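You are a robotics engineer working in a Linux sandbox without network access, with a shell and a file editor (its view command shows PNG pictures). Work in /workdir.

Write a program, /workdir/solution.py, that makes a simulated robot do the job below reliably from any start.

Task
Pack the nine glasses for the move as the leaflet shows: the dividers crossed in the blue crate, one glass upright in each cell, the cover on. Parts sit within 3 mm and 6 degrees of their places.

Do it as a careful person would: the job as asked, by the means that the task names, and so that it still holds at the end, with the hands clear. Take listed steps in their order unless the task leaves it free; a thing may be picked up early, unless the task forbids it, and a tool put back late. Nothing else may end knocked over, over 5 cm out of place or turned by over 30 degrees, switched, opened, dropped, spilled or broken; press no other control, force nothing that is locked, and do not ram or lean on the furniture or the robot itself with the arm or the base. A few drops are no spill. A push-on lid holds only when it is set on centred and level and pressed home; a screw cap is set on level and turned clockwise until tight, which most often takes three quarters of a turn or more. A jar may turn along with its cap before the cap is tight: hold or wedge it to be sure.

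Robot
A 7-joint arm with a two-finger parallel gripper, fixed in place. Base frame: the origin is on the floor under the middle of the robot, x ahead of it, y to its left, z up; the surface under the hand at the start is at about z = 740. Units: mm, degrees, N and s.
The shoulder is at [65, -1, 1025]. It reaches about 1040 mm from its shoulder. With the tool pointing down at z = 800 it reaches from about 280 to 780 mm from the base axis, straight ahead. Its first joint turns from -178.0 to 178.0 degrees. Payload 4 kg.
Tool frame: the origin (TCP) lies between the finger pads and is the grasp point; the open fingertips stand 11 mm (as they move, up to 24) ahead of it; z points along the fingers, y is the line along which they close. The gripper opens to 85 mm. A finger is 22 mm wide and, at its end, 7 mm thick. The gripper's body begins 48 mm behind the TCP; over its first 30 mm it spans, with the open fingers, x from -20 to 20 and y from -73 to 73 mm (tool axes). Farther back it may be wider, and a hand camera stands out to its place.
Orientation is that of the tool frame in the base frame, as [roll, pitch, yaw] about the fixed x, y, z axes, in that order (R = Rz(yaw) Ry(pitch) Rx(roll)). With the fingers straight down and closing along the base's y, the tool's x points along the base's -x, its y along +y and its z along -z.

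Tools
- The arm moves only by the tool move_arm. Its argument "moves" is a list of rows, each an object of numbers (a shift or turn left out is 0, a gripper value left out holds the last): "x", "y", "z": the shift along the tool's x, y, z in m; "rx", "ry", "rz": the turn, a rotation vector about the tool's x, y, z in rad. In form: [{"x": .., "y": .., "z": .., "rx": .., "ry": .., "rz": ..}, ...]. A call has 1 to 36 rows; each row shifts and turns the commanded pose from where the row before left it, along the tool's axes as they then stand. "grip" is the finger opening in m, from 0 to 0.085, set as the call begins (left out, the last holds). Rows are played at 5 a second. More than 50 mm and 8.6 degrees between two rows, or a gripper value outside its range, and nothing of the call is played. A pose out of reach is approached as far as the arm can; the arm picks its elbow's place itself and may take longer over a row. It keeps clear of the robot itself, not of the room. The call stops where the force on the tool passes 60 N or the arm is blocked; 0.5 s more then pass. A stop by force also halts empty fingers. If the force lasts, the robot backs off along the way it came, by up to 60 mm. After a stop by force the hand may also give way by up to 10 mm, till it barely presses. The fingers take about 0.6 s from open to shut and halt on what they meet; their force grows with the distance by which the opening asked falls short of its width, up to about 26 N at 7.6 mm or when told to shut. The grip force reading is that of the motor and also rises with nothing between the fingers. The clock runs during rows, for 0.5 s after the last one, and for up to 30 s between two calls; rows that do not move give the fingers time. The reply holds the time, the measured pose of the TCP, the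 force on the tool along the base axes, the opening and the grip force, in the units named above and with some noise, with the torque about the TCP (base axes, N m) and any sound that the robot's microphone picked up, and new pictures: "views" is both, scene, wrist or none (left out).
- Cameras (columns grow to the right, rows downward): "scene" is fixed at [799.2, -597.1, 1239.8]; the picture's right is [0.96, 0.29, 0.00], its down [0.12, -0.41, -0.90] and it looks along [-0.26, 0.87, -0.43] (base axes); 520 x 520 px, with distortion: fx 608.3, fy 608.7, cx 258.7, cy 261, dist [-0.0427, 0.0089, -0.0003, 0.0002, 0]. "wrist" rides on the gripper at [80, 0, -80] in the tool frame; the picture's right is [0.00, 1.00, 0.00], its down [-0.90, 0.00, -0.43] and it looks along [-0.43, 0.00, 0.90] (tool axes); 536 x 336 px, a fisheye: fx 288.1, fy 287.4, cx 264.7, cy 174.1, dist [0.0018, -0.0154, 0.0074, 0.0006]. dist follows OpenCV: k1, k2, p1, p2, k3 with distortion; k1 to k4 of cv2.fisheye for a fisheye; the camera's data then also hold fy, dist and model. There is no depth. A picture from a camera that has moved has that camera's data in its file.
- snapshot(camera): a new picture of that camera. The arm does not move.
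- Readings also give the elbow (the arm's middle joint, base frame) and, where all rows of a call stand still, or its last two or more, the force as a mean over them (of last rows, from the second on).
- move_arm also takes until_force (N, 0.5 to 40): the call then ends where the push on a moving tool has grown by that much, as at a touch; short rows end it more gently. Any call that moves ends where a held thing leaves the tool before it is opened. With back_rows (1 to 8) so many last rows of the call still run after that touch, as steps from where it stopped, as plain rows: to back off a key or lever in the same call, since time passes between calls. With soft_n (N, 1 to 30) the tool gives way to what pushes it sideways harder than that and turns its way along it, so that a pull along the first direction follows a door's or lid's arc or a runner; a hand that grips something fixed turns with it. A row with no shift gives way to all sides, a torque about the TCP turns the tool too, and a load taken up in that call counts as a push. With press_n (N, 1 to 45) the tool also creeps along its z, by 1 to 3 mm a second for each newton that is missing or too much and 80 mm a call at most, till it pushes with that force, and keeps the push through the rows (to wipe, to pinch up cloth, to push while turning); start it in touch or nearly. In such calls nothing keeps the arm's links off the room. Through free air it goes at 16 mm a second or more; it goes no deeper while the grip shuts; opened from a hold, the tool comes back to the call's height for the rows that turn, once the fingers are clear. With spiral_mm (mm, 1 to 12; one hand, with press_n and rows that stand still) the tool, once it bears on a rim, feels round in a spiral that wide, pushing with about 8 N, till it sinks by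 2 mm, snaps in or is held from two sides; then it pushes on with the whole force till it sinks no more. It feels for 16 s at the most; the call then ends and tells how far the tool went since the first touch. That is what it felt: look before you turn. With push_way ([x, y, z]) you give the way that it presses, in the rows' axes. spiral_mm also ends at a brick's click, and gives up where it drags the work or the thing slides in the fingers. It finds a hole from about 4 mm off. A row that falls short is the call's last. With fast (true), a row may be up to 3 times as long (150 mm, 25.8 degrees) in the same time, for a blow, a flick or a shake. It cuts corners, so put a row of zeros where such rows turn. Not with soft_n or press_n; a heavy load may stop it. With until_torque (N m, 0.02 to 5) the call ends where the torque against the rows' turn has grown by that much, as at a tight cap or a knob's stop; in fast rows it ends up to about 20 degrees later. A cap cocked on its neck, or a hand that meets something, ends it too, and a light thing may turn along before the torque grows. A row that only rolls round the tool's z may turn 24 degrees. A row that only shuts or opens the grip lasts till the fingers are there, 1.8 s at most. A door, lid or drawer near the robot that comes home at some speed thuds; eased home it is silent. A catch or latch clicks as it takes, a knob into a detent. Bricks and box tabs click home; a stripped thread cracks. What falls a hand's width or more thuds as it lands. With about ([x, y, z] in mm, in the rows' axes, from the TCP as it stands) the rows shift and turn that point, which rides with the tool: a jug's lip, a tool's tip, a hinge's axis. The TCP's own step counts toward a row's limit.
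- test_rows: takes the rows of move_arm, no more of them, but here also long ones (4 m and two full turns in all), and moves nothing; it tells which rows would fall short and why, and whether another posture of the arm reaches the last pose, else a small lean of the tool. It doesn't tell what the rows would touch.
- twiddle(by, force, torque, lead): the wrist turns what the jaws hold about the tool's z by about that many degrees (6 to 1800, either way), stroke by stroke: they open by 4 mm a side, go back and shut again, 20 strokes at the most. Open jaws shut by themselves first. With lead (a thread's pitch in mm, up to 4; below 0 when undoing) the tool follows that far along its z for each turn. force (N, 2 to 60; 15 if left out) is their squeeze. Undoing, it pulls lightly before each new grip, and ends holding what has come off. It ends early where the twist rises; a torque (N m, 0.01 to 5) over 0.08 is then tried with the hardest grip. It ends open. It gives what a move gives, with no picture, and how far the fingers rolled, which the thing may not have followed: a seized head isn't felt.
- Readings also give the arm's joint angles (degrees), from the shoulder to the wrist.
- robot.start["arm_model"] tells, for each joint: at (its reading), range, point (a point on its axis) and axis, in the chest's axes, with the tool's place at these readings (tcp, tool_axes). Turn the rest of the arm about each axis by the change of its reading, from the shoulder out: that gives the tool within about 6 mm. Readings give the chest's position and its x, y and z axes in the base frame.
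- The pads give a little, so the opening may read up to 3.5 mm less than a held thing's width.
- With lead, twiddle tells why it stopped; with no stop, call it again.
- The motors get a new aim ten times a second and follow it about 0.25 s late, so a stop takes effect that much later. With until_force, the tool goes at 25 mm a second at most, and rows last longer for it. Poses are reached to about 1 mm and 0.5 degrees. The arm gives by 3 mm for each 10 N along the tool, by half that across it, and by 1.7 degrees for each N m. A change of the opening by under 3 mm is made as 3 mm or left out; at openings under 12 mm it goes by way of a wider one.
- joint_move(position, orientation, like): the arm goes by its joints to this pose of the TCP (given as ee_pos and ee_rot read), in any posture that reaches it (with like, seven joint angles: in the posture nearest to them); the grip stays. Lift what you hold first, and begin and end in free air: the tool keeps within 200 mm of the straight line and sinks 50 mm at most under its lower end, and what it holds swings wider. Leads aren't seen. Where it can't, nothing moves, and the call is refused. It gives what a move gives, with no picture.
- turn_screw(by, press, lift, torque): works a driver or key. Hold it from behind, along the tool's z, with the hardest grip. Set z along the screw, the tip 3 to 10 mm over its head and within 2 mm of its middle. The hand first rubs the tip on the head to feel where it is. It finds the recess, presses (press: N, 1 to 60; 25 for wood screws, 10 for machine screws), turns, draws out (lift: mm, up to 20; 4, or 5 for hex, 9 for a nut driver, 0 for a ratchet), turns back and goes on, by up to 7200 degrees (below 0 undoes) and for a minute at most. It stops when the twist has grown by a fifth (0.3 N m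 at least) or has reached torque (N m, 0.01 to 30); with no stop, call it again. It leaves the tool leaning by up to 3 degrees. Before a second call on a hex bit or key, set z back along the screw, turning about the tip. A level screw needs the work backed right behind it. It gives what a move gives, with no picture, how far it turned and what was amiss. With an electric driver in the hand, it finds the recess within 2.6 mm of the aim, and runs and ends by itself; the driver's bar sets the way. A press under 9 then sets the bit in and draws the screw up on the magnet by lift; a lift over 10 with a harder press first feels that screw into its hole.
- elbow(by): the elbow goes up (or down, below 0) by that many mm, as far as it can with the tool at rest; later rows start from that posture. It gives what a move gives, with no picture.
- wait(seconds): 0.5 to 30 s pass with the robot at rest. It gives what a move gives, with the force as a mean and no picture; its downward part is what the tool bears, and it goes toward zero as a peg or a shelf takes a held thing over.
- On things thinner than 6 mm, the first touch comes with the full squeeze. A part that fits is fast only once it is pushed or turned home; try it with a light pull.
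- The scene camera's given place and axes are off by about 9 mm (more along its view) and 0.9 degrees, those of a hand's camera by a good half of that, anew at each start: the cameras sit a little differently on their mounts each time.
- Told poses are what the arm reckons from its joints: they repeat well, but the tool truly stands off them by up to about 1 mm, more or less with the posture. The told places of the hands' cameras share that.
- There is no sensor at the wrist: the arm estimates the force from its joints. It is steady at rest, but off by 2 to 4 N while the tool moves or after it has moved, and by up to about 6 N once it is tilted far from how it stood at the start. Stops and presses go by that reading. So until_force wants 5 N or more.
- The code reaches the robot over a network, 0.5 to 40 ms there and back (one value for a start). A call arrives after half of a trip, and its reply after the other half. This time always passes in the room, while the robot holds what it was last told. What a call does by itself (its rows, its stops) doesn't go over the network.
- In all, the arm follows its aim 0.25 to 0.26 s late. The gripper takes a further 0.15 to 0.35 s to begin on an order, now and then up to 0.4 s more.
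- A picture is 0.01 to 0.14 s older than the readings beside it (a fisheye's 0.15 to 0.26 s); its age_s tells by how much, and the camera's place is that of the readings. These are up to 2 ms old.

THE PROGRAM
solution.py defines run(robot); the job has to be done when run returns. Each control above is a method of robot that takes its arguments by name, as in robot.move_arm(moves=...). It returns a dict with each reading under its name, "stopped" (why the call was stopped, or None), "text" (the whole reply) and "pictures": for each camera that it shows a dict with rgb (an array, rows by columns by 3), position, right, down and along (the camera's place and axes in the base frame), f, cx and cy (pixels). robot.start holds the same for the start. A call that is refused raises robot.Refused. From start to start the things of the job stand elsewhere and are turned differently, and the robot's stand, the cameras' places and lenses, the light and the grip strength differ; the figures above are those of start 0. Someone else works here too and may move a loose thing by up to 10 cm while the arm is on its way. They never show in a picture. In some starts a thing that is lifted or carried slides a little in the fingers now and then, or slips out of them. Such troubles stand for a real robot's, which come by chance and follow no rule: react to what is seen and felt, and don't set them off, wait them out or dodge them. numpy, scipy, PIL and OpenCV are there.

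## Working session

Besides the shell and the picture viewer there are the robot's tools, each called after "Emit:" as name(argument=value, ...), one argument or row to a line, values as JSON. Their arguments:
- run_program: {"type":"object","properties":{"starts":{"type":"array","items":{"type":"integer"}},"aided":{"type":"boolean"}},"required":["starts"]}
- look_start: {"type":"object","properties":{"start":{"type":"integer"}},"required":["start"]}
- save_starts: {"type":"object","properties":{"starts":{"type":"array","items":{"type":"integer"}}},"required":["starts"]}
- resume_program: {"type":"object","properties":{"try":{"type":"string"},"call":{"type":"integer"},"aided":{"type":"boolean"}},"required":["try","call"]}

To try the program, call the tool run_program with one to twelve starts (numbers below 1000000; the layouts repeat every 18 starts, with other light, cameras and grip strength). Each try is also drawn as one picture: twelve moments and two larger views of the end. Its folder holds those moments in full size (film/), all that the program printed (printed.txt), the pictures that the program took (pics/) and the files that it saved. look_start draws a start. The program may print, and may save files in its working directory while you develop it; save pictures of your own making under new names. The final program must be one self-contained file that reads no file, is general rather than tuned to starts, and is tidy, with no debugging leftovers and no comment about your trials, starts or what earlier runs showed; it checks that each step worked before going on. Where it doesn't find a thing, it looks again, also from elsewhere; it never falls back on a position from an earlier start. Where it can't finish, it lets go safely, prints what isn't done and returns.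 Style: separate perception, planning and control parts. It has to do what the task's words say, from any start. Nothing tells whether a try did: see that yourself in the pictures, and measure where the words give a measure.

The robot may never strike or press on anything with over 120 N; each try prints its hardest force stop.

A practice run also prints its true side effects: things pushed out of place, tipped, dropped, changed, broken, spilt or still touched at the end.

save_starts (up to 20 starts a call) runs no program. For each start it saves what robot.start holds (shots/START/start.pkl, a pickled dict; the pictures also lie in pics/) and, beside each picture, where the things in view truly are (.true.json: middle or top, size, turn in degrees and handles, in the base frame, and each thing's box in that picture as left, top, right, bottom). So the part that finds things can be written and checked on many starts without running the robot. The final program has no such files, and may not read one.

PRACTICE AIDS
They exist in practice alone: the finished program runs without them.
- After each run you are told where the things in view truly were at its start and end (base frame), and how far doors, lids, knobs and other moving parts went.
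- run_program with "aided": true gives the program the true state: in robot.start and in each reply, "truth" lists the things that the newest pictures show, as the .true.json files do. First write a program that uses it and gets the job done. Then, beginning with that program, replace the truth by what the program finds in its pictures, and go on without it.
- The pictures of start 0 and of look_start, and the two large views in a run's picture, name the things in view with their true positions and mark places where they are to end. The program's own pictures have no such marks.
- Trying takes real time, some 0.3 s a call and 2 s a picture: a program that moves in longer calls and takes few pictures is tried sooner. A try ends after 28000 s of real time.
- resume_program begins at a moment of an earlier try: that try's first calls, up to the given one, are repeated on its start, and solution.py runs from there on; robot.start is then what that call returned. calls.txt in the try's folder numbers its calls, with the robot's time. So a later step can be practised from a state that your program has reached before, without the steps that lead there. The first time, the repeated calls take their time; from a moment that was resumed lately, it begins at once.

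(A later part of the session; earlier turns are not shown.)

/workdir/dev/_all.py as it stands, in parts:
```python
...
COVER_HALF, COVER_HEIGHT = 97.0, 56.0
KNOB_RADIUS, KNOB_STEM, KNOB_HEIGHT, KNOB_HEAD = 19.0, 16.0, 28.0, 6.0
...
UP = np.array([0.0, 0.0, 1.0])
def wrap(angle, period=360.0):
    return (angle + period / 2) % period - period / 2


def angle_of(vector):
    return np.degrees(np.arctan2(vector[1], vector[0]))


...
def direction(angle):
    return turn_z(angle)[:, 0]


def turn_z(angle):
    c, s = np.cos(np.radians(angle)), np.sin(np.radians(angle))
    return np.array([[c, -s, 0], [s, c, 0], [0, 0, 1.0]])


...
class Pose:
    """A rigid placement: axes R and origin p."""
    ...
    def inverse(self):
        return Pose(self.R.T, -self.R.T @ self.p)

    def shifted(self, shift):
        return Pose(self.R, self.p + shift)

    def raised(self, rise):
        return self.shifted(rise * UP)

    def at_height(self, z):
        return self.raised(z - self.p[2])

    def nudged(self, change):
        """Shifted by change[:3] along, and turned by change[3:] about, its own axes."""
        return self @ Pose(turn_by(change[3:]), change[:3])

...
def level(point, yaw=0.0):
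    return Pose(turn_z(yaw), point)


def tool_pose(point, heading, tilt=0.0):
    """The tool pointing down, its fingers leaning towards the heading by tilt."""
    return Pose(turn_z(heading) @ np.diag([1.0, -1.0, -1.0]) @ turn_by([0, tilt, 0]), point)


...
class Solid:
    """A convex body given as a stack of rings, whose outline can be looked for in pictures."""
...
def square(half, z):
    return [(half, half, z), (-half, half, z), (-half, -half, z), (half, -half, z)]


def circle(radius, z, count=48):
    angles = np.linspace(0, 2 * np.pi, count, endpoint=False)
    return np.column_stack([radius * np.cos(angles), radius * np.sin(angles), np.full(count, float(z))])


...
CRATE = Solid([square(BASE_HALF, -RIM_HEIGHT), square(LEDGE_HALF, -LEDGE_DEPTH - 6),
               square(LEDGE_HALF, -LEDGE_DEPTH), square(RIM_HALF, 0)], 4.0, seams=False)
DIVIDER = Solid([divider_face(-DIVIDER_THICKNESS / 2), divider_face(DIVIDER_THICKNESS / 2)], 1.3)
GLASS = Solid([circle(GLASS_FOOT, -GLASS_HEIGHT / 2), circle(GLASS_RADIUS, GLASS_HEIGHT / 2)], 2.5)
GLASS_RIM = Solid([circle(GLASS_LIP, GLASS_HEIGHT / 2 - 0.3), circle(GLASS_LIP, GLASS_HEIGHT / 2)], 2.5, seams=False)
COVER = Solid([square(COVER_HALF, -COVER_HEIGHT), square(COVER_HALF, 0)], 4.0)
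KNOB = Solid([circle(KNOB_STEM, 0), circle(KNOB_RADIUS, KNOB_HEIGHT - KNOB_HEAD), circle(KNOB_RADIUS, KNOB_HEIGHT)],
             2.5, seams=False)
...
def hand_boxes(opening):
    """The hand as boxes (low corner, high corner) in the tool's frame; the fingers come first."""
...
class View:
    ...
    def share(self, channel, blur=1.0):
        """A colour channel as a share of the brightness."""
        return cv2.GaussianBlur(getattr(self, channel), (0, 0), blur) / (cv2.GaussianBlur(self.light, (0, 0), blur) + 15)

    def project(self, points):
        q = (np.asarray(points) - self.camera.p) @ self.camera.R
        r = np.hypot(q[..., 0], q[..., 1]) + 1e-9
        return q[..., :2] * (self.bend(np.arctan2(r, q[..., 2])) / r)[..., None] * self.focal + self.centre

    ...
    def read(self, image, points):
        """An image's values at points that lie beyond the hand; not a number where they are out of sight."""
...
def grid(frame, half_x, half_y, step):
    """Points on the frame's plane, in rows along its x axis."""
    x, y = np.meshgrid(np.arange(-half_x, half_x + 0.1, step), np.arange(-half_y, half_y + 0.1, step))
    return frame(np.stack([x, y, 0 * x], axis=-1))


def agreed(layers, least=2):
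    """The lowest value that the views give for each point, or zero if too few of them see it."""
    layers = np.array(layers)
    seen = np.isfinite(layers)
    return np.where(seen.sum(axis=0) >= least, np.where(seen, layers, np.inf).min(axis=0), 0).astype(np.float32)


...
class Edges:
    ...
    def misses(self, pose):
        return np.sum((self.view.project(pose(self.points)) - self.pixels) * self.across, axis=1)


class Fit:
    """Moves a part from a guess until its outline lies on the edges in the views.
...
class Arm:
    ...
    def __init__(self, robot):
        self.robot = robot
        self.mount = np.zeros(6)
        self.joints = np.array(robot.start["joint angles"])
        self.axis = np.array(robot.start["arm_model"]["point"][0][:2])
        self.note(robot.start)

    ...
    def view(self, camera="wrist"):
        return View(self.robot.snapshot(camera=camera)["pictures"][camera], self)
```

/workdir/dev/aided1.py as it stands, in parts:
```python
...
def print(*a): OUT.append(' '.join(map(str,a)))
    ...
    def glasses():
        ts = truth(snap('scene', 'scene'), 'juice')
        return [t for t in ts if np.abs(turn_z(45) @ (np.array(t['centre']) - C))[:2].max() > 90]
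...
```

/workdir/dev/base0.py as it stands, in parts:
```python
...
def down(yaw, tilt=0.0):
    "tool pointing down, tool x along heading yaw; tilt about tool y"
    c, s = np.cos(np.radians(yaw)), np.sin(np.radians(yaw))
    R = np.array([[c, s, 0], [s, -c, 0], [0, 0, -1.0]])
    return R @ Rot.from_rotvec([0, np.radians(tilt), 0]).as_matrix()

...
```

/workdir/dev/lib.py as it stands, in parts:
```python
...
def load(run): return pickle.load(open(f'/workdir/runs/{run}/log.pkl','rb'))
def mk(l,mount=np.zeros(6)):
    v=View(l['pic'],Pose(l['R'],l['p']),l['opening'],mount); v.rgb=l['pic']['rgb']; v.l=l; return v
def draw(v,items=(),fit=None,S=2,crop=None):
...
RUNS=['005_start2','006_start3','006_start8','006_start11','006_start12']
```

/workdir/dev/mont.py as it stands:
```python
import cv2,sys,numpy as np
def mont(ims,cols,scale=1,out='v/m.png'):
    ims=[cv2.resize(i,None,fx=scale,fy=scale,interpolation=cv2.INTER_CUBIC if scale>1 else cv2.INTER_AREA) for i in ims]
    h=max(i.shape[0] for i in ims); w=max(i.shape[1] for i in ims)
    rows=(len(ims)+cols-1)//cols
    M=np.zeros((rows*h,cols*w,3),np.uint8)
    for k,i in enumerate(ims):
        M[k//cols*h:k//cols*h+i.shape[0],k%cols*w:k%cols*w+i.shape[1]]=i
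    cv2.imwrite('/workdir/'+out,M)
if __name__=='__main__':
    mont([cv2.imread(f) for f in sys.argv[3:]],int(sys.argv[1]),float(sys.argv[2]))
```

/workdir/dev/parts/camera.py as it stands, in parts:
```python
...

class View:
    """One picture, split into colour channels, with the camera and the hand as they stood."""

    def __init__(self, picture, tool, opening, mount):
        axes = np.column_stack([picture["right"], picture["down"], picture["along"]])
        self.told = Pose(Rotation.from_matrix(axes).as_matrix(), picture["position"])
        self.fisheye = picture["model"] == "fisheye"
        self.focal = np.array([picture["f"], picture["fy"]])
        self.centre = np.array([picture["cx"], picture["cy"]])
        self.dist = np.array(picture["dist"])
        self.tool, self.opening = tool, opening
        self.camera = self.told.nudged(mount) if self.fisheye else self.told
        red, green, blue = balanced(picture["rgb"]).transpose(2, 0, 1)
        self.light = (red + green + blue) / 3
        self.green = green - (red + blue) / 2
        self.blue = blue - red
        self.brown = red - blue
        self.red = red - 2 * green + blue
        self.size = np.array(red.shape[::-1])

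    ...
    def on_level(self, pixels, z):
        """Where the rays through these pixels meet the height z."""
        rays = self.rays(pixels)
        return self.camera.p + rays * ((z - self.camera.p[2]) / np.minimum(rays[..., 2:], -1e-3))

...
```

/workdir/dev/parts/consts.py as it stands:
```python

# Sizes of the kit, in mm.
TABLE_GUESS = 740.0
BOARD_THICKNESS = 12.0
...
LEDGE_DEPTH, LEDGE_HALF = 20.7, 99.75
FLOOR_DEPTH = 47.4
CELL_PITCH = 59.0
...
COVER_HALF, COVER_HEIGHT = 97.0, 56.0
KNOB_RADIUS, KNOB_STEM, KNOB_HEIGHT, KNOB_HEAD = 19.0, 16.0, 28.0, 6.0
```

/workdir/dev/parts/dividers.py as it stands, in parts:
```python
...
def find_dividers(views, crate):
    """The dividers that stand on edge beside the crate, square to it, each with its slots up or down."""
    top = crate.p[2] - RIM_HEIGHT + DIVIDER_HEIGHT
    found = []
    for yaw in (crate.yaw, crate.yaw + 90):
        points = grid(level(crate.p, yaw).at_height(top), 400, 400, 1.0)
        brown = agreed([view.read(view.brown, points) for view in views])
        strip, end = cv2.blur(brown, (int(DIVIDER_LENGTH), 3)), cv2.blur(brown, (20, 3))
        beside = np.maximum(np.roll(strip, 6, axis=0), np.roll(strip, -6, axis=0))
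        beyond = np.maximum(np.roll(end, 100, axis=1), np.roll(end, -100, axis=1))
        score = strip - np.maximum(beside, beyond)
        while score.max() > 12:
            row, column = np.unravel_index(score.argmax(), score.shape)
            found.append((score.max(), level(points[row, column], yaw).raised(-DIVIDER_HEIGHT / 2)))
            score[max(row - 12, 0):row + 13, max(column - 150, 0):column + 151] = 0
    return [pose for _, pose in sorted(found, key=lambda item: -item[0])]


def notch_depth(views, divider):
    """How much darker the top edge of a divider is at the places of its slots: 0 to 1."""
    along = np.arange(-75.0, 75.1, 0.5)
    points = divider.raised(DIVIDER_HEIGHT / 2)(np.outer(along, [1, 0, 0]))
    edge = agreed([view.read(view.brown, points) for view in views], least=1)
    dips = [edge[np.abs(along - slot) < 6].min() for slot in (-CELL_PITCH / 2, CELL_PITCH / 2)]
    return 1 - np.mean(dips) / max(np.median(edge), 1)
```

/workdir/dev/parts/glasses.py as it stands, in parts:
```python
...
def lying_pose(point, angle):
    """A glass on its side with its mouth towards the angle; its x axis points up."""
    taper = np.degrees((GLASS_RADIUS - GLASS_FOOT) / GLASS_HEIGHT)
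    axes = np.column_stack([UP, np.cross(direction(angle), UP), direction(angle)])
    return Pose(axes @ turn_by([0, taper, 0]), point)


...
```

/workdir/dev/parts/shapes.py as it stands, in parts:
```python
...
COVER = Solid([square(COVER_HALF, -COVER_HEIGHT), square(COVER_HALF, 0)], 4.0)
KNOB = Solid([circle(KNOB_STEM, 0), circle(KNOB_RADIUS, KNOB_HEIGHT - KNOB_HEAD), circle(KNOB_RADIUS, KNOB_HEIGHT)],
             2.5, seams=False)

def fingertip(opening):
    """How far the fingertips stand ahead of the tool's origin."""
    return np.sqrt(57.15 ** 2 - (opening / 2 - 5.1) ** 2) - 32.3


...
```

View /workdir/v/m.png

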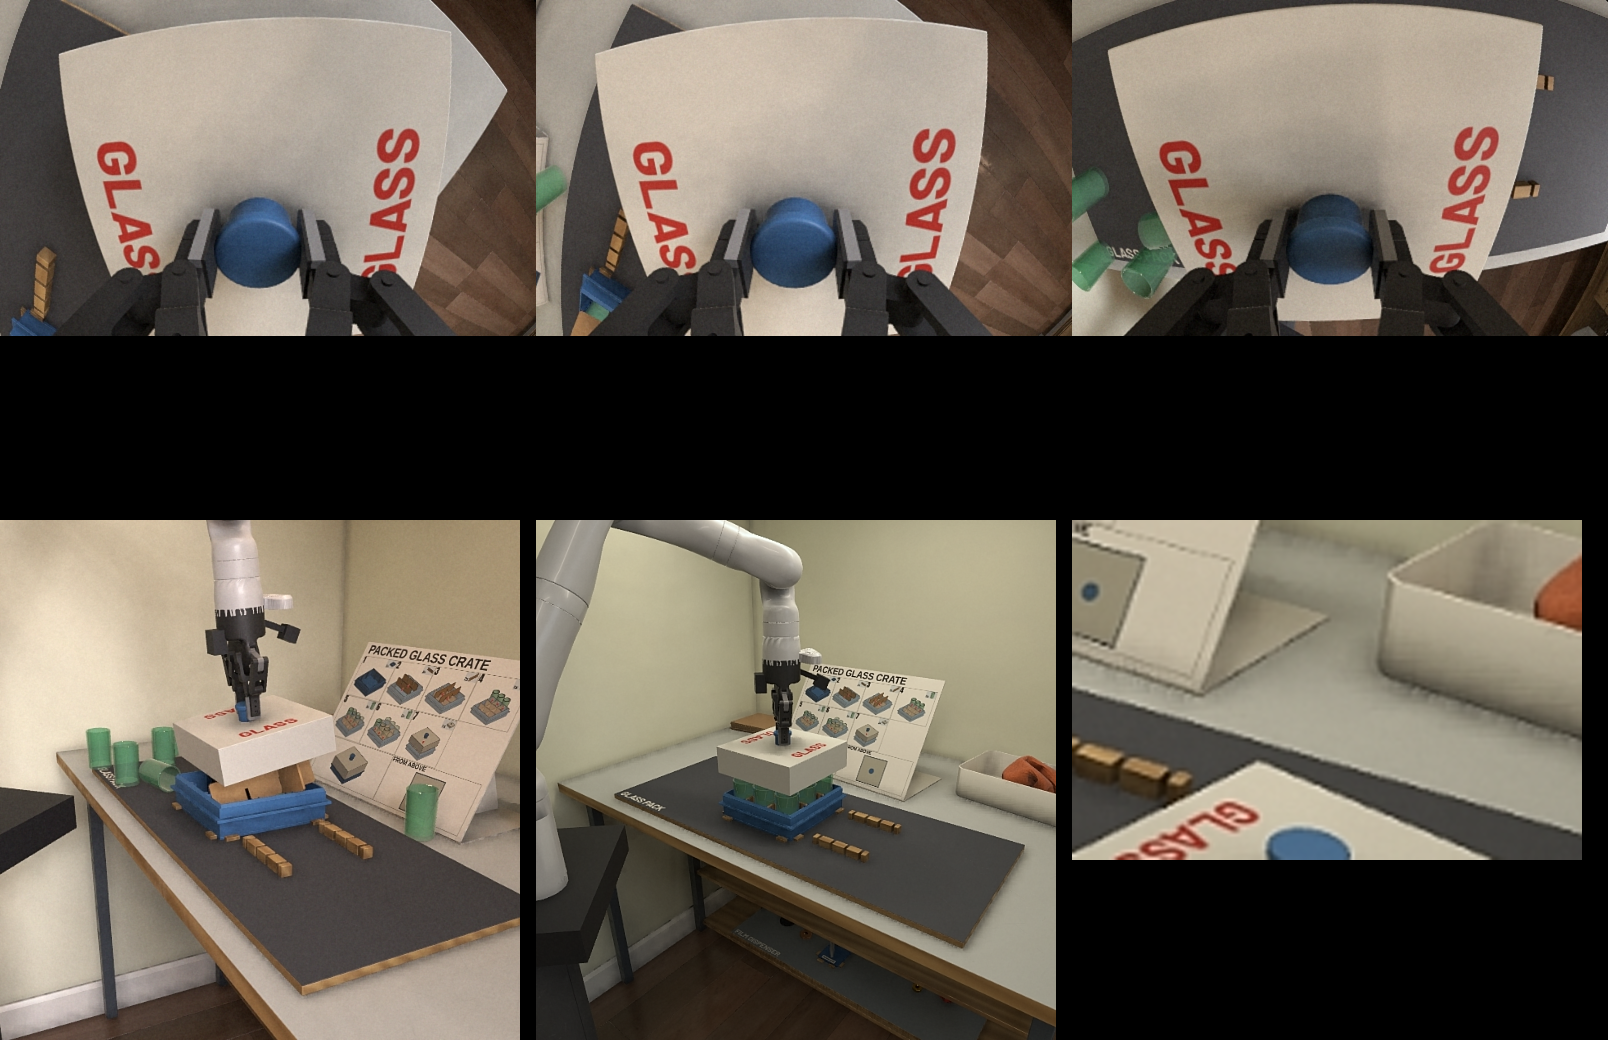

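```bash
cd /workdir/dev; cat > parts/cover.py <<'E'
# --------------------------------------------------------------------------------------
# Perception: the cover
# --------------------------------------------------------------------------------------

def fit_cover(views, guess, slack, reaches):
    return Fit(views, [(COVER, "light"), (KNOB, "blue")], guess, slack, reaches)


def find_cover(views, crate):
    """The middle of the cover's top face and its turn, starting from its blue knob."""
    board, step = crate.p[2] - RIM_HEIGHT, 3.0
    masks = [(view.share("blue") > 0.25).astype(np.float32) for view in views]
    radius = np.hypot(*np.meshgrid(*[np.arange(-15, 16) * step] * 2))
    knob, around = radius < KNOB_RADIUS - 2, (radius > KNOB_RADIUS + 12) & (radius < 45)
    spots = []
    for rise in (0, 17, 34, 51):
        points = grid(crate.at_height(board + COVER_HEIGHT + KNOB_HEIGHT - 4 + rise), 690, 400, step)
        blue = agreed([view.read(mask, points) for view, mask in zip(views, masks)])
        score = cv2.filter2D(blue, -1, knob / knob.sum() - 2 * around / around.sum())
        spots.append((score.max(), points.reshape(-1, 3)[score.argmax()] + (4 - KNOB_HEIGHT) * UP))
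    for score, point in sorted(spots, key=lambda spot: -spot[0]):
        if score > 0.5:
            near = sorted(views, key=lambda view: np.linalg.norm(view.project(point) - view.centre))[:2]
            fit = max((fit_cover(near, level(point, yaw), (8, 8, 8, 3, 3, 8), (10, 5, 2)) for yaw in range(0, 90, 10)),
                      key=lambda fit: fit.match)
            if fit.match > 0.5:
                return fit.pose
    return None
E
cat > t_cov.py <<'E'
from lib import *
import time
cal=pickle.load(open('cal.pkl','rb')); ims=[]; obs=[]
for r in RUNS:
    L=load(r); m,R,p=cal[r]; C=Pose(R,p); board=p[2]-RIM_HEIGHT; print(r)
    ls=[l for l in L if l['tag'] in('survey','rack')]+[L[0]]; vs=[mk(l,m) for l in ls]
    t=[t for l in ls for t in l['truth'] if 'cover' in t['name']][0]; t0=time.time(); c=find_cover(vs,C)
    print('  find',None if c is None else (c.p-t['centre'],round(wrap(c.yaw-t['yaw'],90),1),c.R[2,:2]*57),time.time()-t0)
    for l in L:
        tag=l['tag']
        if tag not in('cover','cover_over','cover_gripped','cover_lifted','cover_hover','cover_done'): continue
        v=mk(l,m); t=[t for t in l['truth'] if 'cover' in t['name']][0]
        if t['tilt']>2: continue
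        g=level(t['centre'],t['yaw']).raised(14)
        f=fit_cover([v],g,(4,4,4,2,2,3),(8,4,2)); print('  ',tag,f.pose.p-g.p,round(wrap(f.pose.yaw-g.yaw,90),1),f.pose.R[2,:2]*57,round(f.match,2),[(len(e.points),e.expected,np.median(e.misses(f.pose)).round(2)) for e in f.edges if len(e.points)])
        obs.append((v,g))
def shapes(d): return Solid([square(d[0],-56),square(d[0],0)],4.),Solid([circle(d[1],0),circle(d[2],d[3]),circle(d[4],28)],2.5,seams=False)
d=np.array([97,16,18.7,24,17.5])
for it in range(3):
    A,B=shapes(d); E=[]
    for v,g in obs:
        f=Fit([v],[(A,'light'),(B,'blue')],g,(4,4,0,0,0,3),(8,5)); E.append((f.edges,f.pose))
    def res(x):
        o=[]
        for k,((a,b),pose) in enumerate(E):
            pose=pose.nudged(np.r_[x[5+3*k:7+3*k],0,0,0,x[7+3*k]])
            P=a.points.copy(); P[:,:2]*=x[0]/d[0]; o.append(((a.view.project(pose(P))-a.pixels)*a.across).sum(1))
            P=b.points.copy(); z=P[:,2].copy(); j=np.where(z<1,1,np.where(z<27.9,2,4)); P[:,:2]*=(x[j]/d[j])[:,None]; P[j==2,2]=x[3]
            o.append(((b.view.project(pose(P))-b.pixels)*b.across).sum(1))
        return np.r_[np.concatenate(o),(x[:5]-d)*.3,x[5:]*.05]
    f=least_squares(res,np.r_[d,np.zeros(3*len(E))],loss='soft_l1',f_scale=.5,max_nfev=8); d=f.x[:5]; print(d,np.median(abs(f.fun)))
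E
python t_cov.py
python - <<'E'
import json,glob,numpy as np
for k in range(18):
    T={}
    for f in glob.glob(f'/workdir/shots/{k}/pics/*.true.json'):
        j=json.load(open(f)); j=j if isinstance(j,list) else j.get('things',j)
        for t in j: T[(t['name'],tuple(t['centre']))]=t
    T=list(T.values()); cv=[t for t in T if 'cover' in t['name']]; ds=[t for t in T if 'divider' in t['name']]
    if not cv: print(k,'no cover'); continue
    c=cv[0]; a=np.radians(c['yaw']); R=np.array([[np.cos(a),np.sin(a)],[-np.sin(a),np.cos(a)]]); out=[]
    for d in ds:
        out.append(min(np.linalg.norm(np.maximum(np.abs(R@(np.array(d['centre'][:2])+s*np.array([.707,.707])-c['centre'][:2]))-97,0)) for s in np.linspace(-14,23,20)))
    print(k,round(min(out),1),end='; ')
E
```

```text
005_start2
  find (array([ 1.49,  1.02, 14.08]), np.float64(-0.5), array([-0.16, -0.13])) 2.349440097808838
   cover [1.57 0.78 0.03] -0.5 [ 0.36 -0.16] 0.85 [(219, 219, np.float64(-0.03)), (35, 48, np.float64(1.41))]
   cover [ 1.37  0.7  -0.22] -0.5 [0.1  0.24] 0.8 [(213, 220, np.float64(0.01)), (30, 48, np.float64(1.46))]
   cover_over [ 1.14  0.26 -0.61] -0.3 [ 0.02 -0.07] 0.84 [(169, 171, np.float64(-0.03)), (35, 48, np.float64(0.92))]
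   cover_over [ 0.81  0.23 -0.47] -0.3 [-0.09 -0.04] 0.83 [(147, 147, np.float64(-0.02)), (24, 48, np.float64(0.53))]
   cover_gripped [ 0.9   0.07 -0.58] -0.3 [ 0.04 -0.02] 0.81 [(96, 96, np.float64(0.03)), (13, 35, np.float64(0.17))]
   cover_lifted [ 0.46  0.08 -0.26] 0.3 [-0.58 -0.18] 0.84 [(96, 96, np.float64(-0.02)), (16, 34, np.float64(0.24))]
   cover_hover [ 0.72  0.49 -0.12] 0.4 [-0.3  -0.04] 0.84 [(96, 96, np.float64(-0.01)), (15, 35, np.float64(0.17))]
   cover_done [ 1.01  0.19 -0.57] -0.1 [-0.03 -0.06] 0.85 [(171, 171, np.float64(-0.01)), (34, 48, np.float64(1.3))]
006_start3
  find (array([-0.94, -0.38, 12.82]), np.float64(-0.0), array([ 0.4 , -0.42])) 2.323742151260376
   cover [-0.79 -1.08 -1.83] 0.0 [-1.47  0.43] 0.74 [(181, 220, np.float64(-0.05)), (36, 48, np.float64(0.59))]
   cover [ 0.47 -0.41  1.21] -0.1 [0.77 0.15] 0.76 [(193, 220, np.float64(-0.04)), (25, 48, np.float64(0.28))]
   cover_over [ 0.18 -1.04  0.39] 0.0 [ 0.27 -0.04] 0.74 [(178, 203, np.float64(-0.02)), (36, 48, np.float64(1.0))]
   cover_over [ 0.88 -2.    0.09] -0.1 [0.16 0.05] 0.75 [(180, 204, np.float64(-0.04)), (38, 48, np.float64(1.09))]
   cover_gripped [-0.39 -1.63 -0.9 ] 0.1 [-0.61 -0.14] 0.7 [(161, 194, np.float64(-0.07)), (38, 48, np.float64(1.17))]
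   cover_lifted [-0.32 -2.11 -0.68] 0.1 [-0.87 -0.18] 0.69 [(156, 194, np.float64(-0.06)), (38, 48, np.float64(1.44))]
   cover_hover [-0.62 -0.6  -1.06] -0.3 [-0.17  0.73] 0.93 [(96, 98, np.float64(-0.02))]
   cover_done [-0.99 -0.31 -0.31] -0.2 [0.26 0.96] 0.95 [(112, 115, np.float64(-0.02))]
006_start8
  find (array([-0.39,  0.84, 11.78]), np.float64(0.0), array([ 0.49, -0.56])) 2.2786428928375244
   cover [-1.24 -3.   -3.68] 0.3 [ 1.27 -0.1 ] 0.78 [(213, 220, np.float64(-0.06)), (32, 48, np.float64(0.27))]
   cover [-0.95 -0.16 -0.61] 0.1 [-0.05  0.25] 0.8 [(213, 220, np.float64(-0.05)), (32, 48, np.float64(1.64))]
   cover_over [-0.97 -0.55 -1.76] 0.1 [-0.06  0.31] 0.87 [(165, 167, np.float64(-0.04)), (47, 48, np.float64(1.08))]
   cover_over [-1.18 -0.47 -1.44] 0.0 [0.06 0.16] 0.83 [(155, 156, np.float64(-0.0)), (29, 48, np.float64(0.76))]
   cover_gripped [-1.24 -1.49 -1.42] 0.1 [-0.02  0.51] 0.84 [(114, 114, np.float64(-0.01)), (23, 36, np.float64(0.96))]
   cover_lifted [-0.59 -1.48 -1.67] 0.1 [-0.13  0.77] 0.83 [(114, 114, np.float64(-0.0)), (21, 36, np.float64(0.67))]
   cover_done [-0.26 -0.38 -1.64] 0.5 [-0.12  0.21] 0.91 [(192, 192, np.float64(-0.04)), (48, 48, np.float64(0.97))]
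006_start11
  find (array([ 0.18, -0.08, 12.34]), np.float64(-0.1), array([-0.16, -0.29])) 2.3243918418884277
   cover [ 0.16 -0.55 -1.48] -0.1 [ 0.36 -0.04] 0.8 [(206, 216, np.float64(-0.11)), (48, 48, np.float64(1.55))]
   cover [ 0.69  0.08 -0.64] -0.2 [ 0.78 -0.03] 0.8 [(210, 220, np.float64(-0.07)), (34, 48, np.float64(1.11))]
   cover_over [ 0.19 -0.15 -1.18] 0.0 [-0.33 -0.17] 0.77 [(199, 211, np.float64(-0.08)), (36, 48, np.float64(1.24))]
   cover_over [ 0.17 -0.83 -0.94] -0.1 [-0.31 -0.23] 0.78 [(195, 209, np.float64(-0.06)), (34, 48, np.float64(1.12))]
   cover_gripped [ 0.06 -1.19 -1.15] -0.0 [-0.54 -0.34] 0.76 [(164, 177, np.float64(-0.05)), (33, 48, np.float64(0.98))]
   cover_lifted [-0.62  0.21 -2.61] -0.0 [-0.36 -0.46] 0.79 [(164, 171, np.float64(-0.04)), (32, 48, np.float64(0.87))]
   cover_hover [-1.36  2.17  3.02] -1.1 [0.83 2.32] 0.92 [(49, 52, np.float64(-0.05)), (9, 9, np.float64(0.42))]
   cover_done [-0.52  4.42  2.9 ] 0.5 [-0.23  0.02] 0.96 [(55, 56, np.float64(-0.04)), (9, 9, np.float64(0.2))]
006_start12
  find (array([-0.1 ,  0.98, 13.31]), np.float64(-0.3), array([ 0.01, -0.28])) 2.359578847885132
   cover [ 0.09  0.87 -0.53] -0.3 [ 0.27 -0.38] 0.85 [(220, 220, np.float64(-0.11)), (48, 48, np.float64(1.53))]
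   cover [ 0.41  0.99 -0.53] -0.3 [-0.02 -0.38] 0.84 [(220, 220, np.float64(-0.06)), (43, 48, np.float64(1.61))]
   cover_over [ 0.11  0.67 -0.37] -0.3 [ 0.19 -0.15] 0.83 [(209, 210, np.float64(-0.07)), (32, 48, np.float64(1.32))]
   cover_over [-0.07  0.38 -0.63] -0.2 [ 0.28 -0.11] 0.83 [(209, 210, np.float64(-0.03)), (29, 48, np.float64(1.25))]
   cover_gripped [-0.13  0.31 -0.27] -0.2 [ 0.51 -0.06] 0.81 [(183, 186, np.float64(-0.04)), (30, 48, np.float64(1.27))]
   cover_lifted [-0.05 -0.73 -1.29] -0.3 [ 0.52 -0.06] 0.82 [(179, 182, np.float64(-0.04)), (31, 48, np.float64(1.28))]
   cover_hover [ 0.08  1.01 -0.92] -0.2 [ 0.04 -0.23] 0.9 [(19, 20, np.float64(-0.01))]
   cover_done [0. 0. 0.] 0.0 [0. 0.] 0.0 []
[96.57 15.07 18.45 24.4  16.3 ] 0.26931212179717556
[96.58 15.08 18.46 24.6  15.78] 0.26757160047524314
[96.58 15.09 18.43 24.81 15.53] 0.26636403925944296
0 35.0; 1 29.4; 2 53.0; 3 38.6; 4 65.0; 5 32.8; 6 39.7; 7 73.6; 8 64.0; 9 39.5; 10 35.4; 11 75.9; 12 96.5; 13 78.4; 14 47.8; 15 40.1; 16 51.3; 17 86.8; 
```

```bash
cd /workdir/dev; python - <<'E'
s=open('parts/shapes.py').read()
a=s.index('KNOB = Solid'); b=s.index('def fingertip')
s=s[:a]+'''KNOB = Solid([circle(KNOB_STEM, 0), circle(KNOB_RADIUS, KNOB_HEIGHT - 8), circle(KNOB_RADIUS, KNOB_HEIGHT - 3.4),
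              circle(KNOB_STEM, KNOB_HEIGHT)], 2.5, seams=False)


'''+s[b:]
open('parts/shapes.py','w').write(s)
s=open('parts/consts.py').read()
s=s.replace("COVER_HALF, COVER_HEIGHT = 97.0","COVER_HALF, COVER_HEIGHT = 96.6").replace("KNOB_RADIUS, KNOB_STEM, KNOB_HEIGHT, KNOB_HEAD = 19.0, 16.0, 28.0, 6.0","KNOB_RADIUS, KNOB_STEM, KNOB_HEIGHT = 18.45, 15.2, 28.0")
open('parts/consts.py','w').write(s)
import pickle,numpy as np
np.set_printoptions(precision=1,suppress=True,linewidth=150)
for k in range(18):
    s=pickle.load(open(f'/workdir/shots/{k}/start.pkl','rb'))
    if k==0: print(list(s)); print(s['arm_model'])
    print(k,s['ee_pos'],s['ee_rot'],s['chest position'],np.array(s['arm_model']['point'][1]),s['joint angles'])
E
grep -n -i "left the tool" ../runs/006_start12/out.txt | head -3 | cut -c1-700; grep -n "stop=stopped" ../runs/006_start12/out.txt | head -2 | cut -c1-400
```

```text
['stopped', 'text', 'time_s', 'ee_pos', 'ee_rot', 'wrist_force', 'wrist_torque', 'opening', 'grip_force', 'joint angles', 'elbow', 'chest position', 'chest axes', 'pictures', 'arm_model']
{'at': [79.17, 17.76, -1.52, 84.19, 0.49, 78.02, 99.25], 'range': [[-175.0, 175.0], [-126.0, 126.0], [-175.0, 175.0], [2.0, 145.0], [-175.0, 175.0], [-117.0, 117.0], [-175.0, 175.0]], 'point': [[60.0, 0.0, -128.4], [65.3, -1.0, 0.0], [83.6, 60.8, 200.4], [89.4, 124.9, 400.8], [116.0, 327.2, 357.7], [132.5, 429.5, 335.7], [132.4, 429.6, 168.3]], 'axis': [[0.0, 0.0, 1.0], [-0.9822, 0.1879, 0.0], [-0.0573, -0.2996, -0.9524], [-0.9866, 0.163, 0.0081], [-0.1578, -0.9655, 0.207], [-0.9869, 0.1612, -0.0003], [-0.0004, -0.0006, 1.0]], 'slides': [False, False, False, False, False, False, False], 'tcp': [132.5, 429.7, 26.2], 'tool_axes': [[-1.0, 0.0005, -0.0004], [0.0005, 1.0, 0.0006], [0.0004, 0.0006, -1.0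]]}
0 [132.5, 429.7, 1051.0] [180.0, 0.0, 180.0] [0.0, 0.1, 1024.7] [65.3 -1.   0. ] [79.2, 17.8, -1.5, 84.2, 0.5, 78.0, 99.3]
1 [354.8, 282.0, 1098.2] [180.0, 0.0, 180.0] [0.1, -0.1, 1024.8] [63.4 -4.2  0. ] [38.7, 13.3, -6.3, 81.7, 1.4, 85.1, 135.1]
2 [454.0, 144.1, 1003.3] [-180.0, 0.1, -180.0] [0.1, -0.2, 1025.0] [58.8 -5.2  0. ] [-13.4, 24.3, -48.1, 92.6, 18.9, 71.5, 141.7]
3 [431.8, -158.3, 1110.9] [-179.9, 0.1, 180.0] [0.1, -0.1, 1024.7] [60.  -5.4  0. ] [-0.2, 12.8, 30.2, 81.4, -6.4, 87.5, -150.0]
4 [287.7, 358.5, 1042.6] [180.0, 0.0, -180.0] [-0.0, -0.0, 1024.7] [64.5 -3.   0. ] [56.7, 16.6, -0.9, 87.4, 0.3, 76.0, 122.4]
5 [402.6, 144.2, 1084.4] [-180.0, 0.0, 180.0] [0.0, 0.1, 1024.7] [58.2 -5.1  0. ] [-19.5, 14.5, -54.0, 89.0, 11.8, 82.6, 144.8]
6 [199.0, 414.5, 1030.4] [180.0, 0.0, 180.0] [-0.1, -0.1, 1024.9] [65.1 -1.8  0. ] [70.3, 18.6, -1.4, 86.9, 0.5, 74.5, 108.3]
7 [281.6, 363.5, 1101.3] [-180.0, 0.0, -180.0] [-0.2, 0.0, 1024.7] [64.6 -2.8  0. ] [58.2, 15.4, -0.4, 78.2, 0.1, 86.4, 121.5]
8 [442.3, -126.2, 1087.1] [180.0, 0.0, -180.0] [-0.1, 0.2, 1024.8] [60.  -5.4  0. ] [0.4, 12.6, 24.3, 85.4, -5.2, 83.1, -156.0]
9 [524.6, -141.7, 1006.8] [-180.0, 0.0, -180.0] [-0.3, -0.0, 1024.8] [60.8 -5.3  0. ] [8.6, 29.3, 42.0, 81.3, -19.6, 76.9, -145.8]
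10 [378.7, 204.5, 1105.8] [180.0, 0.0, 180.0] [0.0, -0.0, 1024.7] [60.9 -5.3  0. ] [10.1, 10.7, -27.7, 84.9, 5.0, 85.6, 142.2]
11 [377.2, 197.5, 1104.0] [179.9, 0.0, 180.0] [0.1, 0.3, 1024.7] [60.  -5.4  0. ] [0.1, 11.4, -39.2, 85.8, 7.1, 85.3, 140.6]
12 [446.7, -109.1, 1048.8] [-180.0, 0.0, -180.0] [0.0, -0.0, 1024.7] [60.7 -5.3  0. ] [7.5, 13.9, 30.2, 91.5, -7.1, 76.5, -156.4]
13 [291.5, 356.2, 1100.2] [179.8, 0.1, -179.9] [0.0, 0.1, 1024.7] [64.5 -2.9  0. ] [57.4, 15.2, 0.9, 78.7, -0.3, 86.0, 123.5]
14 [454.8, 69.2, 1045.9] [-179.9, 0.1, -179.9] [0.1, 0.0, 1024.7] [57.  -4.5  0. ] [-33.9, 24.7, -64.5, 90.0, 22.7, 79.6, 147.4]
15 [224.5, 401.3, 1069.0] [180.0, 0.0, 180.0] [-0.0, -0.2, 1024.8] [64.9 -2.1  0. ] [66.7, 17.0, -1.1, 81.9, 0.3, 81.1, 112.2]
16 [538.4, -73.4, 1034.1] [-180.0, -0.1, -179.9] [0.0, 0.0, 1024.7] [61.6 -5.1  0. ] [17.1, 28.1, 42.7, 78.0, -18.8, 81.2, -154.8]
17 [419.4, 205.8, 1109.6] [180.0, 0.0, -180.0] [0.1, 0.2, 1024.8] [61.  -5.3  0. ] [10.7, 15.6, -26.0, 78.2, 6.8, 87.7, 143.8]
74:stopped in row 6: the held thing left the tool; the commanded pose is now the measured one
76:LOST: t=282.6 p=[285.5 265.5 919.7] F=[-0.7  0.3 -0.9] op=3.1 stop=stopped in row 6: the held thing left the tool; the commanded pose is now the measured one 
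7:div in: t=77.2 p=[565.8 191.6 799.2] F=[-1.5  0.5  0. ] op=3.9 stop=stopped in row 18: the force on the tool changed by as much as was asked; the commanded pose now lies on the row's line, as far along as the tool got 
14:div in: t=109.3 p=[523.8 149.4 802.1] F=[-0.5  1.4 -0.2] op=3.9 stop=stopped in row 17: the force on the tool changed by as much as was asked; the commanded pose now lies on the row's line, as far along as the tool got 
```

```bash
cd /workdir/dev; python - <<'E'
s=open('parts/camera.py').read()
s=s.replace('''class View:
    """One picture, split into colour channels, with the camera and the hand as they stood."""

    def __init__(self, picture, tool, opening, mount):
        axes = np.column_stack([picture["right"], picture["down"], picture["along"]])
        self.told = Pose(Rotation.from_matrix(axes).as_matrix(), picture["position"])
''','''def told_pose(picture):
    axes = np.column_stack([picture["right"], picture["down"], picture["along"]])
    return Pose(Rotation.from_matrix(axes).as_matrix(), picture["position"])


class View:
    """One picture, split into colour channels, with the camera and the hand as they stood.

    seat is the camera's told place on the tool; mount is how far it truly sits off that place.
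    """

    def __init__(self, picture, seat, opening, mount):
        self.told = told_pose(picture)
''')
s=s.replace("self.tool, self.opening = tool, opening","self.tool, self.opening = self.told @ seat.inverse(), opening")
s=s.replace("        self.red = red - 2 * green + blue\n","")
open('parts/camera.py','w').write(s)
s=open('lib.py').read()
s=s.replace("v=View(l['pic'],Pose(l['R'],l['p']),l['opening'],mount)","v=View(l['pic'],Pose(*l['seat']) if 'seat' in l else Pose(l['R'],l['p']).inverse()@told_pose(l['pic']),l['opening'],l.get('mount',np.zeros(6)) if mount is None else mount)").replace("def mk(l,mount=np.zeros(6))","def mk(l,mount=None)")
open('lib.py','w').write(s)

s=open('parts/crate.py').read()
s+='''

def refit_crate(view, crate):
    """The crate, which has a little play in its stops, as it stands in a new view."""
    fit = Fit([view], [(CRATE, "blue")], crate, (1.5, 1.5, 0, 0, 0, 0.5), (5, 2))
    return fit.pose if fit.match > 0.3 else None
'''
open('parts/crate.py','w').write(s)

s=open('parts/dividers.py').read()
s=s.replace('''    return [pose for _, pose in sorted(found, key=lambda item: -item[0])]
''','''    best = max((score for score, _ in found), default=0)
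    return [pose for score, pose in found if score > 0.45 * best]
''').replace(", each with its slots up or down.",".")
a=s.index('def notch_depth')
s=s[:a]+'''def slots_up(views, divider):
    """Whether the top edge of a divider is notched at the places of its slots."""
    along = np.arange(-75.0, 75.1, 0.5)
    points = divider.raised(DIVIDER_HEIGHT / 2)(np.outer(along, [1, 0, 0]))
    edge = agreed([view.read(view.brown, points) for view in views], least=1)
    dips = [edge[np.abs(along - slot) < 6].min() for slot in (-CELL_PITCH / 2, CELL_PITCH / 2)]
    return bool(np.mean(dips) < 0.65 * np.median(edge))


def fit_divider(views, guess, slack, reaches):
    return Fit(views, [(DIVIDER, "brown")], guess, slack, reaches)
'''
open('parts/dividers.py','w').write(s)

s=open('parts/glasses.py').read()
s+='''

def fit_rim(views, guess):
    """Fits the rim of a glass that stands in a cell."""
    return Fit(views, [(GLASS_RIM, "green")], guess, (3, 3, 0, 0, 0, 0), (8, 4, 2))


def stray_glass(view, glasses, around):
    """Whether there is green near a point that none of the known glasses accounts for."""
    known = np.zeros(view.size[::-1], np.uint8)
    for glass in glasses:
        outline = np.clip(view.project(glass(GLASS.corners * 1.2)), -2000, 2000)
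        cv2.fillConvexPoly(known, cv2.convexHull(outline.astype(np.int32)), 1)
    pixels = np.argwhere((view.share("green") > 0.11) & (known == 0))[:, ::-1]
    return np.sum(np.linalg.norm(view.on_level(pixels, around[2]) - around, axis=1) < 100) > 300
'''
open('parts/glasses.py','w').write(s)
s=open('parts/consts.py').read()
s+='''
# The room round the crate, in mm along its axes (x towards the rack), and what stands in it.
BENCH_LOW, BENCH_HIGH = np.array([-575.0, -600.0]), np.array([700.0, 280.0])
STAGE_MIDDLE, STAGE_HALF = np.array([-260.0, 0.0]), np.array([60.0, 100.0])
CLEAR_HEIGHT = 44.0

# Finger openings for going round each part.
DIVIDER_OPENING, GLASS_OPENING, END_OPENING, KNOB_OPENING = 18.0, 66.0, 85.0, 62.0
'''
open('parts/consts.py','w').write(s)
E
cat > parts/plan.py <<'E'
# --------------------------------------------------------------------------------------
# Planning: the places of the parts, and grasps that the arm can reach with room to spare
# --------------------------------------------------------------------------------------

def divider_seats():
    """The four places in the crate's frame, each with whether its divider has the slots up."""
    z, offsets = DIVIDER_HEIGHT / 2 - FLOOR_DEPTH, (CELL_PITCH / 2, -CELL_PITCH / 2)
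    return ([(level([0, y, z], 0), True) for y in offsets]
            + [(level([x, 0, z], 90), False) for x in offsets])


def glass_seats():
    """The nine places in the crate's frame, row by row from the back."""
    pitch, z = CELL_PITCH + 0.3, GLASS_HEIGHT / 2 - FLOOR_DEPTH
    return [level([i * pitch, j * pitch, z]) for j in (1, 0, -1) for i in (-1, 0, 1)]


def cover_seat():
    return level([0, 0, COVER_SEAT])


def clearance(tool, opening, obstacles, crate):
    """The least room between the hand and the obstacle points or the ends of the bench."""
    boxes = hand_boxes(opening)
    local = tool.inverse()(obstacles)
    gaps = np.maximum(np.maximum(boxes[:, None, 0] - local, local - boxes[:, None, 1]), 0)
    corners = np.array([boxes[:, pick, [0, 1, 2]] for pick in np.ndindex(2, 2, 2)]).reshape(-1, 3)
    corners = (crate.inverse() @ tool)(corners)[:, :2]
    return min(np.linalg.norm(gaps, axis=-1).min(), (corners - BENCH_LOW).min(), (BENCH_HIGH - corners).min())


class Planner:
    """Chooses among tool poses by the arm's reach, the turn of its wrist and the room round the hand."""

    def __init__(self, start):
        model = start["arm_model"]
        joints = np.array(model["point"])
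        self.shoulder = np.array(start["chest position"]) + [*joints[0, :2], joints[1, 2]]
        self.hand_length = np.linalg.norm(model["tcp"] - joints[5])
        self.span = np.linalg.norm(joints[3] - joints[1]) + np.linalg.norm(joints[5] - joints[3])

    def bearing(self, point):
        """Direction of a point as seen from the arm's first joint."""
        return angle_of(point - self.shoulder)

    def wrist_turn(self, tool):
        """How far the hand is turned from pointing its camera away from the robot."""
        return wrap(tool.heading - self.bearing(tool.p))

    def stretch(self, tool):
        return np.linalg.norm(tool([0, 0, -self.hand_length]) - self.shoulder) / self.span

    def reachable(self, tool):
        return 0.37 < self.stretch(tool) < 0.95 and abs(self.wrist_turn(tool)) < 152

    def viewpoint(self, target, distance, heading, tilt, seat):
        """The tool pose from which the hand's camera looks at a point, drawn in as far as the reach asks."""
        tool = tool_pose(np.zeros(3), heading, tilt)
        tool = tool.shifted(target - (tool @ seat)([0, 0, distance]))
        for _ in range(30):
            if self.stretch(tool) > 0.93:
                tool = tool.shifted(-10 * direction(self.bearing(tool.p)))
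            elif self.stretch(tool) < 0.42:
                tool = tool.shifted(10 * direction(self.bearing(tool.p)))
        return tool

    def cost(self, tools, opening=None, obstacles=None, crate=None):
        if not all(self.reachable(tool) for tool in tools):
            return np.inf
        room = 20 if obstacles is None else min(clearance(tool, opening, obstacles, crate) for tool in tools)
        if room < 2:
            return np.inf
        return 25 * max(12 - room, 0) + 0.5 * max(abs(self.wrist_turn(tool)) for tool in tools)

    @staticmethod
    def cheapest(options):
        cost, choice = min(options, key=lambda option: option[0], default=(np.inf, None))
        return choice if np.isfinite(cost) else None

    def turned_seat(self, crate, seat, held, turns):
        """Of the turns of a part that fill its place equally well, the one that suits the wrist."""
        seats = [seat @ level(np.zeros(3), turn) for turn in turns]
        return self.cheapest((self.cost([crate @ seat @ held.inverse()]), seat) for seat in seats)

    def divider_grasp(self, divider, camera_offset, obstacles, crate):
        """By the top edge, so far off the middle that the camera looks straight down on one end."""
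        offset = np.clip(DIVIDER_LENGTH / 2 - 4 - camera_offset, 0, 12)
        options = []
        for heading in (divider.yaw, divider.yaw + 180):
            for depth, extra in ((8, 0), (-4, 200)):
                grasp = tool_pose(divider.p + offset * direction(heading), heading).raised(DIVIDER_HEIGHT / 2 - depth)
                options.append((extra + self.cost([grasp], DIVIDER_OPENING, obstacles, crate), grasp))
        return self.cheapest(options)

    def glass_grasp(self, glass, obstacles, crate):
        """From above, just under the rim, with the fingers where the neighbours leave most room."""
        point = glass.p + (GLASS_HEIGHT / 2 - 2) * UP
        grasps = [tool_pose(point, crate.yaw + turn) for turn in np.arange(0, 360, 7.5)]
        return self.cheapest((self.cost([grasp], GLASS_OPENING, obstacles, crate), grasp) for grasp in grasps)

    def standing_up(self, glass, obstacles, crate):
        """For a glass that lies on the stage: a slanted grasp, and its upright pose after a quarter turn."""
        if np.any(np.abs(crate.inverse()(glass.p)[:2] - STAGE_MIDDLE) > STAGE_HALF + 20):
            return None
        heading = angle_of(-glass.R[:, 2])
        grasp = tool_pose(glass([4, 0, 8]), heading, 48)
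        upright = level(glass.p, heading).at_height(crate.p[2] - RIM_HEIGHT + GLASS_HEIGHT / 2)
        tools = [grasp, upright @ glass.inverse() @ grasp]
        tools += [tool.nudged([0, 0, -60, 0, 0, 0]) for tool in tools]
        return (grasp, upright) if np.isfinite(self.cost(tools, GLASS_OPENING, obstacles, crate)) else None

    def bringing_over(self, glass, obstacles, crate):
        """For a lying glass: a grasp across it or by its ends, its opening, and a pose to lay it on the stage."""
        height = crate.p[2] - RIM_HEIGHT + (GLASS_RADIUS + GLASS_FOOT) / 2
        places = []
        for shift in sorted(np.ndindex(3, 5), key=lambda k: abs(k[0] - 1) + abs(k[1] - 2)):
            spot = crate([*(STAGE_MIDDLE + STAGE_HALF * (np.array(shift) / [1, 2] - 1)), 0])
            if np.linalg.norm((obstacles - spot)[:, :2], axis=1).min() > 70:
                for turn in (0, 20, -20, 90, -90):
                    place = lying_pose(spot, crate.yaw + turn).at_height(height)
                    ready = self.standing_up(place, obstacles, crate) is not None
                    places.append((place, len(places) + abs(turn) + 400 * (not ready)))
            if sum(extra < 400 for _, extra in places) >= 4:
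                break
        options = []
        for turn in (0, 90, 180, 270):
            opening = END_OPENING if turn % 180 else GLASS_OPENING - 4
            grasp = tool_pose(glass.p + 10 * UP, angle_of(glass.R[:, 2]) + turn)
            for place, extra in places:
                cost = self.cost([grasp, place @ glass.inverse() @ grasp], opening, obstacles, crate)
                options.append((cost + extra + 150 * bool(turn % 180), (grasp, opening, place)))
        return self.cheapest(options)

    def cover_grasp(self, cover, rise):
        """By the knob, with the fingers leaning outwards as far as the reach asks."""
        heading = self.bearing(cover.p) - cover.yaw
        for tilt in range(0, 50, 5):
            grasp = cover @ tool_pose([0, 0, KNOB_HEIGHT + min(tilt / 10, 2)], heading, tilt)
            if self.stretch(grasp.raised(rise)) < 0.93:
                return grasp
        return None
E
cat > parts/control.py <<'E'
# --------------------------------------------------------------------------------------
# Control: the arm
# --------------------------------------------------------------------------------------

class Setback(Exception):
    """A step did not go as planned; it may be tried again."""


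class Arm:
    """Moves the tool to poses given in the base frame, and takes pictures."""

    def __init__(self, robot, planner):
        self.robot, self.planner = robot, planner
        self.note(robot.start)
        self.seat = self.pose.inverse() @ told_pose(robot.start["pictures"]["wrist"])
        self.mount = np.zeros(6)
        self.width = None

    def note(self, reply):
        self.pose = Pose(Rotation.from_euler("xyz", reply["ee_rot"], degrees=True).as_matrix(), reply["ee_pos"])
        self.opening = reply["opening"]
        self.last_joint = reply["joint angles"][-1]
        self.stopped = reply["stopped"]

    def rows(self, start, goal, step):
        """Rows from one pose to another; the hand turns the way that its last joint allows."""
        planner = self.planner
        wound = planner.wrist_turn(start)
        if abs(wound) > 160:
            wound = self.last_joint + wrap(wound - self.last_joint)
        turn = planner.wrist_turn(goal) - wound + wrap(planner.bearing(goal.p) - planner.bearing(start.p))
        lean = Rotation.from_matrix(start.R.T @ turn_z(-turn) @ goal.R).as_rotvec()
        angle = abs(turn) + np.degrees(np.linalg.norm(lean))
        count = max(1, int(np.ceil(max(np.linalg.norm(goal.p - start.p) / step, angle / 7.5))))
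        weights = np.ones(count) if count < 3 else np.r_[0.5, np.ones(count - 1), 0.5]
        rows, last = [], start
        for s in np.cumsum(weights) / weights.sum():
            pose = Pose(turn_z(s * turn) @ start.R @ Rotation.from_rotvec(s * lean).as_matrix(),
                        start.p + s * (goal.p - start.p))
            change = last.inverse() @ pose
            values = np.r_[change.p / 1000, Rotation.from_matrix(change.R).as_rotvec()]
            rows.append(dict(zip(("x", "y", "z", "rx", "ry", "rz"), map(float, values))))
            last = pose
        return rows

    def play(self, goals, step, rest, **options):
        """Goes through the poses in straight lines; tells whether the move was stopped."""
        rows, last = [], self.pose
        for goal in goals:
            rows += self.rows(last, goal, step)
            last = goal
        rows += [{"x": 0.0}] * rest
        for first in range(0, len(rows), 36):
            self.note(self.robot.move_arm(moves=rows[first:first + 36], **options))
            if self.stopped:
                break
        stopped = self.stopped
        if self.width is not None:
            if stopped:
                self.note(self.robot.wait(seconds=0.5))
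            if self.opening < self.width - min(self.width / 2, 6):
                self.width = None
                raise Setback("the part slipped out of the fingers")
        return bool(stopped)

    def move(self, *goals, step=40.0, rest=2, **options):
        if self.play(goals, step, rest, **options):
            raise Setback("a move through free air was stopped")

    def touch(self, goal):
        """Goes slowly towards a pose; tells whether it met something."""
        return self.play([goal], 5.0, 0, until_force=8)

    def settle(self, goal, tolerance=0.3):
        """Goes to a pose nearby and trims away what the tool is still off it."""
        for _ in range(4):
            error = self.pose.inverse() @ goal
            if np.linalg.norm(error.p) < tolerance and error.angle < tolerance:
                return
            self.move(goal, step=20.0)
        if np.linalg.norm(self.pose.p - goal.p) > 2:
            raise Setback("the arm cannot reach the pose")

    def travel(self, goal, height, opening=None):
        """Goes to a pose by way of a safe height."""
        if self.pose.p[2] < height - 5:
            self.move(self.pose.at_height(height), step=25.0, rest=0)
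        way = [goal.at_height(height)] if goal.p[2] < height - 5 else []
        self.move(*way, goal, rest=3, **({} if opening is None else {"grip": opening / 1000}))

    def open(self, opening):
        self.width = None
        self.move(rest=1, grip=opening / 1000)
        self.move()

    def shut(self, width):
        """Shuts the fingers on a part of about this width."""
        self.open(0.0)
        if not -min(width / 2, 4) < self.opening - width < 3:
            raise Setback("the fingers did not close on the part")
        self.width = self.opening

    def view(self, camera="wrist"):
        return View(self.robot.snapshot(camera=camera)["pictures"][camera], self.seat, self.opening, self.mount)
E
python - <<'E'
s=open('/workdir/dev/parts/consts.py').read()
s=s.replace("COVER_HALF, COVER_HEIGHT = 96.6, 56.0","COVER_HALF, COVER_HEIGHT, COVER_SEAT = 96.6, 56.0, 37.6")
open('/workdir/dev/parts/consts.py','w').write(s); print(s)
E
```

```text
# Sizes of the kit, in mm.
TABLE_GUESS = 740.0
BOARD_THICKNESS = 12.0
RIM_HEIGHT, RIM_HALF, BASE_HALF = 52.4, 90.85, 93.0
LEDGE_DEPTH, LEDGE_HALF = 20.7, 99.75
FLOOR_DEPTH = 47.4
CELL_PITCH = 59.0
DIVIDER_LENGTH, DIVIDER_HEIGHT, DIVIDER_THICKNESS, DIVIDER_CUT = 173.0, 50.0, 4.0, 4.0
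GLASS_LIP, GLASS_RADIUS, GLASS_FOOT, GLASS_HEIGHT = 24.7, 24.4, 22.8, 77.5
COVER_HALF, COVER_HEIGHT, COVER_SEAT = 96.6, 56.0, 37.6
KNOB_RADIUS, KNOB_STEM, KNOB_HEIGHT = 18.45, 15.2, 28.0



# The room round the crate, in mm along its axes (x towards the rack), and what stands in it.
BENCH_LOW, BENCH_HIGH = np.array([-575.0, -600.0]), np.array([700.0, 280.0])
STAGE_MIDDLE, STAGE_HALF = np.array([-260.0, 0.0]), np.array([60.0, 100.0])
CLEAR_HEIGHT = 44.0

# Finger openings for going round each part.
DIVIDER_OPENING, GLASS_OPENING, END_OPENING, KNOB_OPENING = 18.0, 66.0, 85.0, 62.0
```

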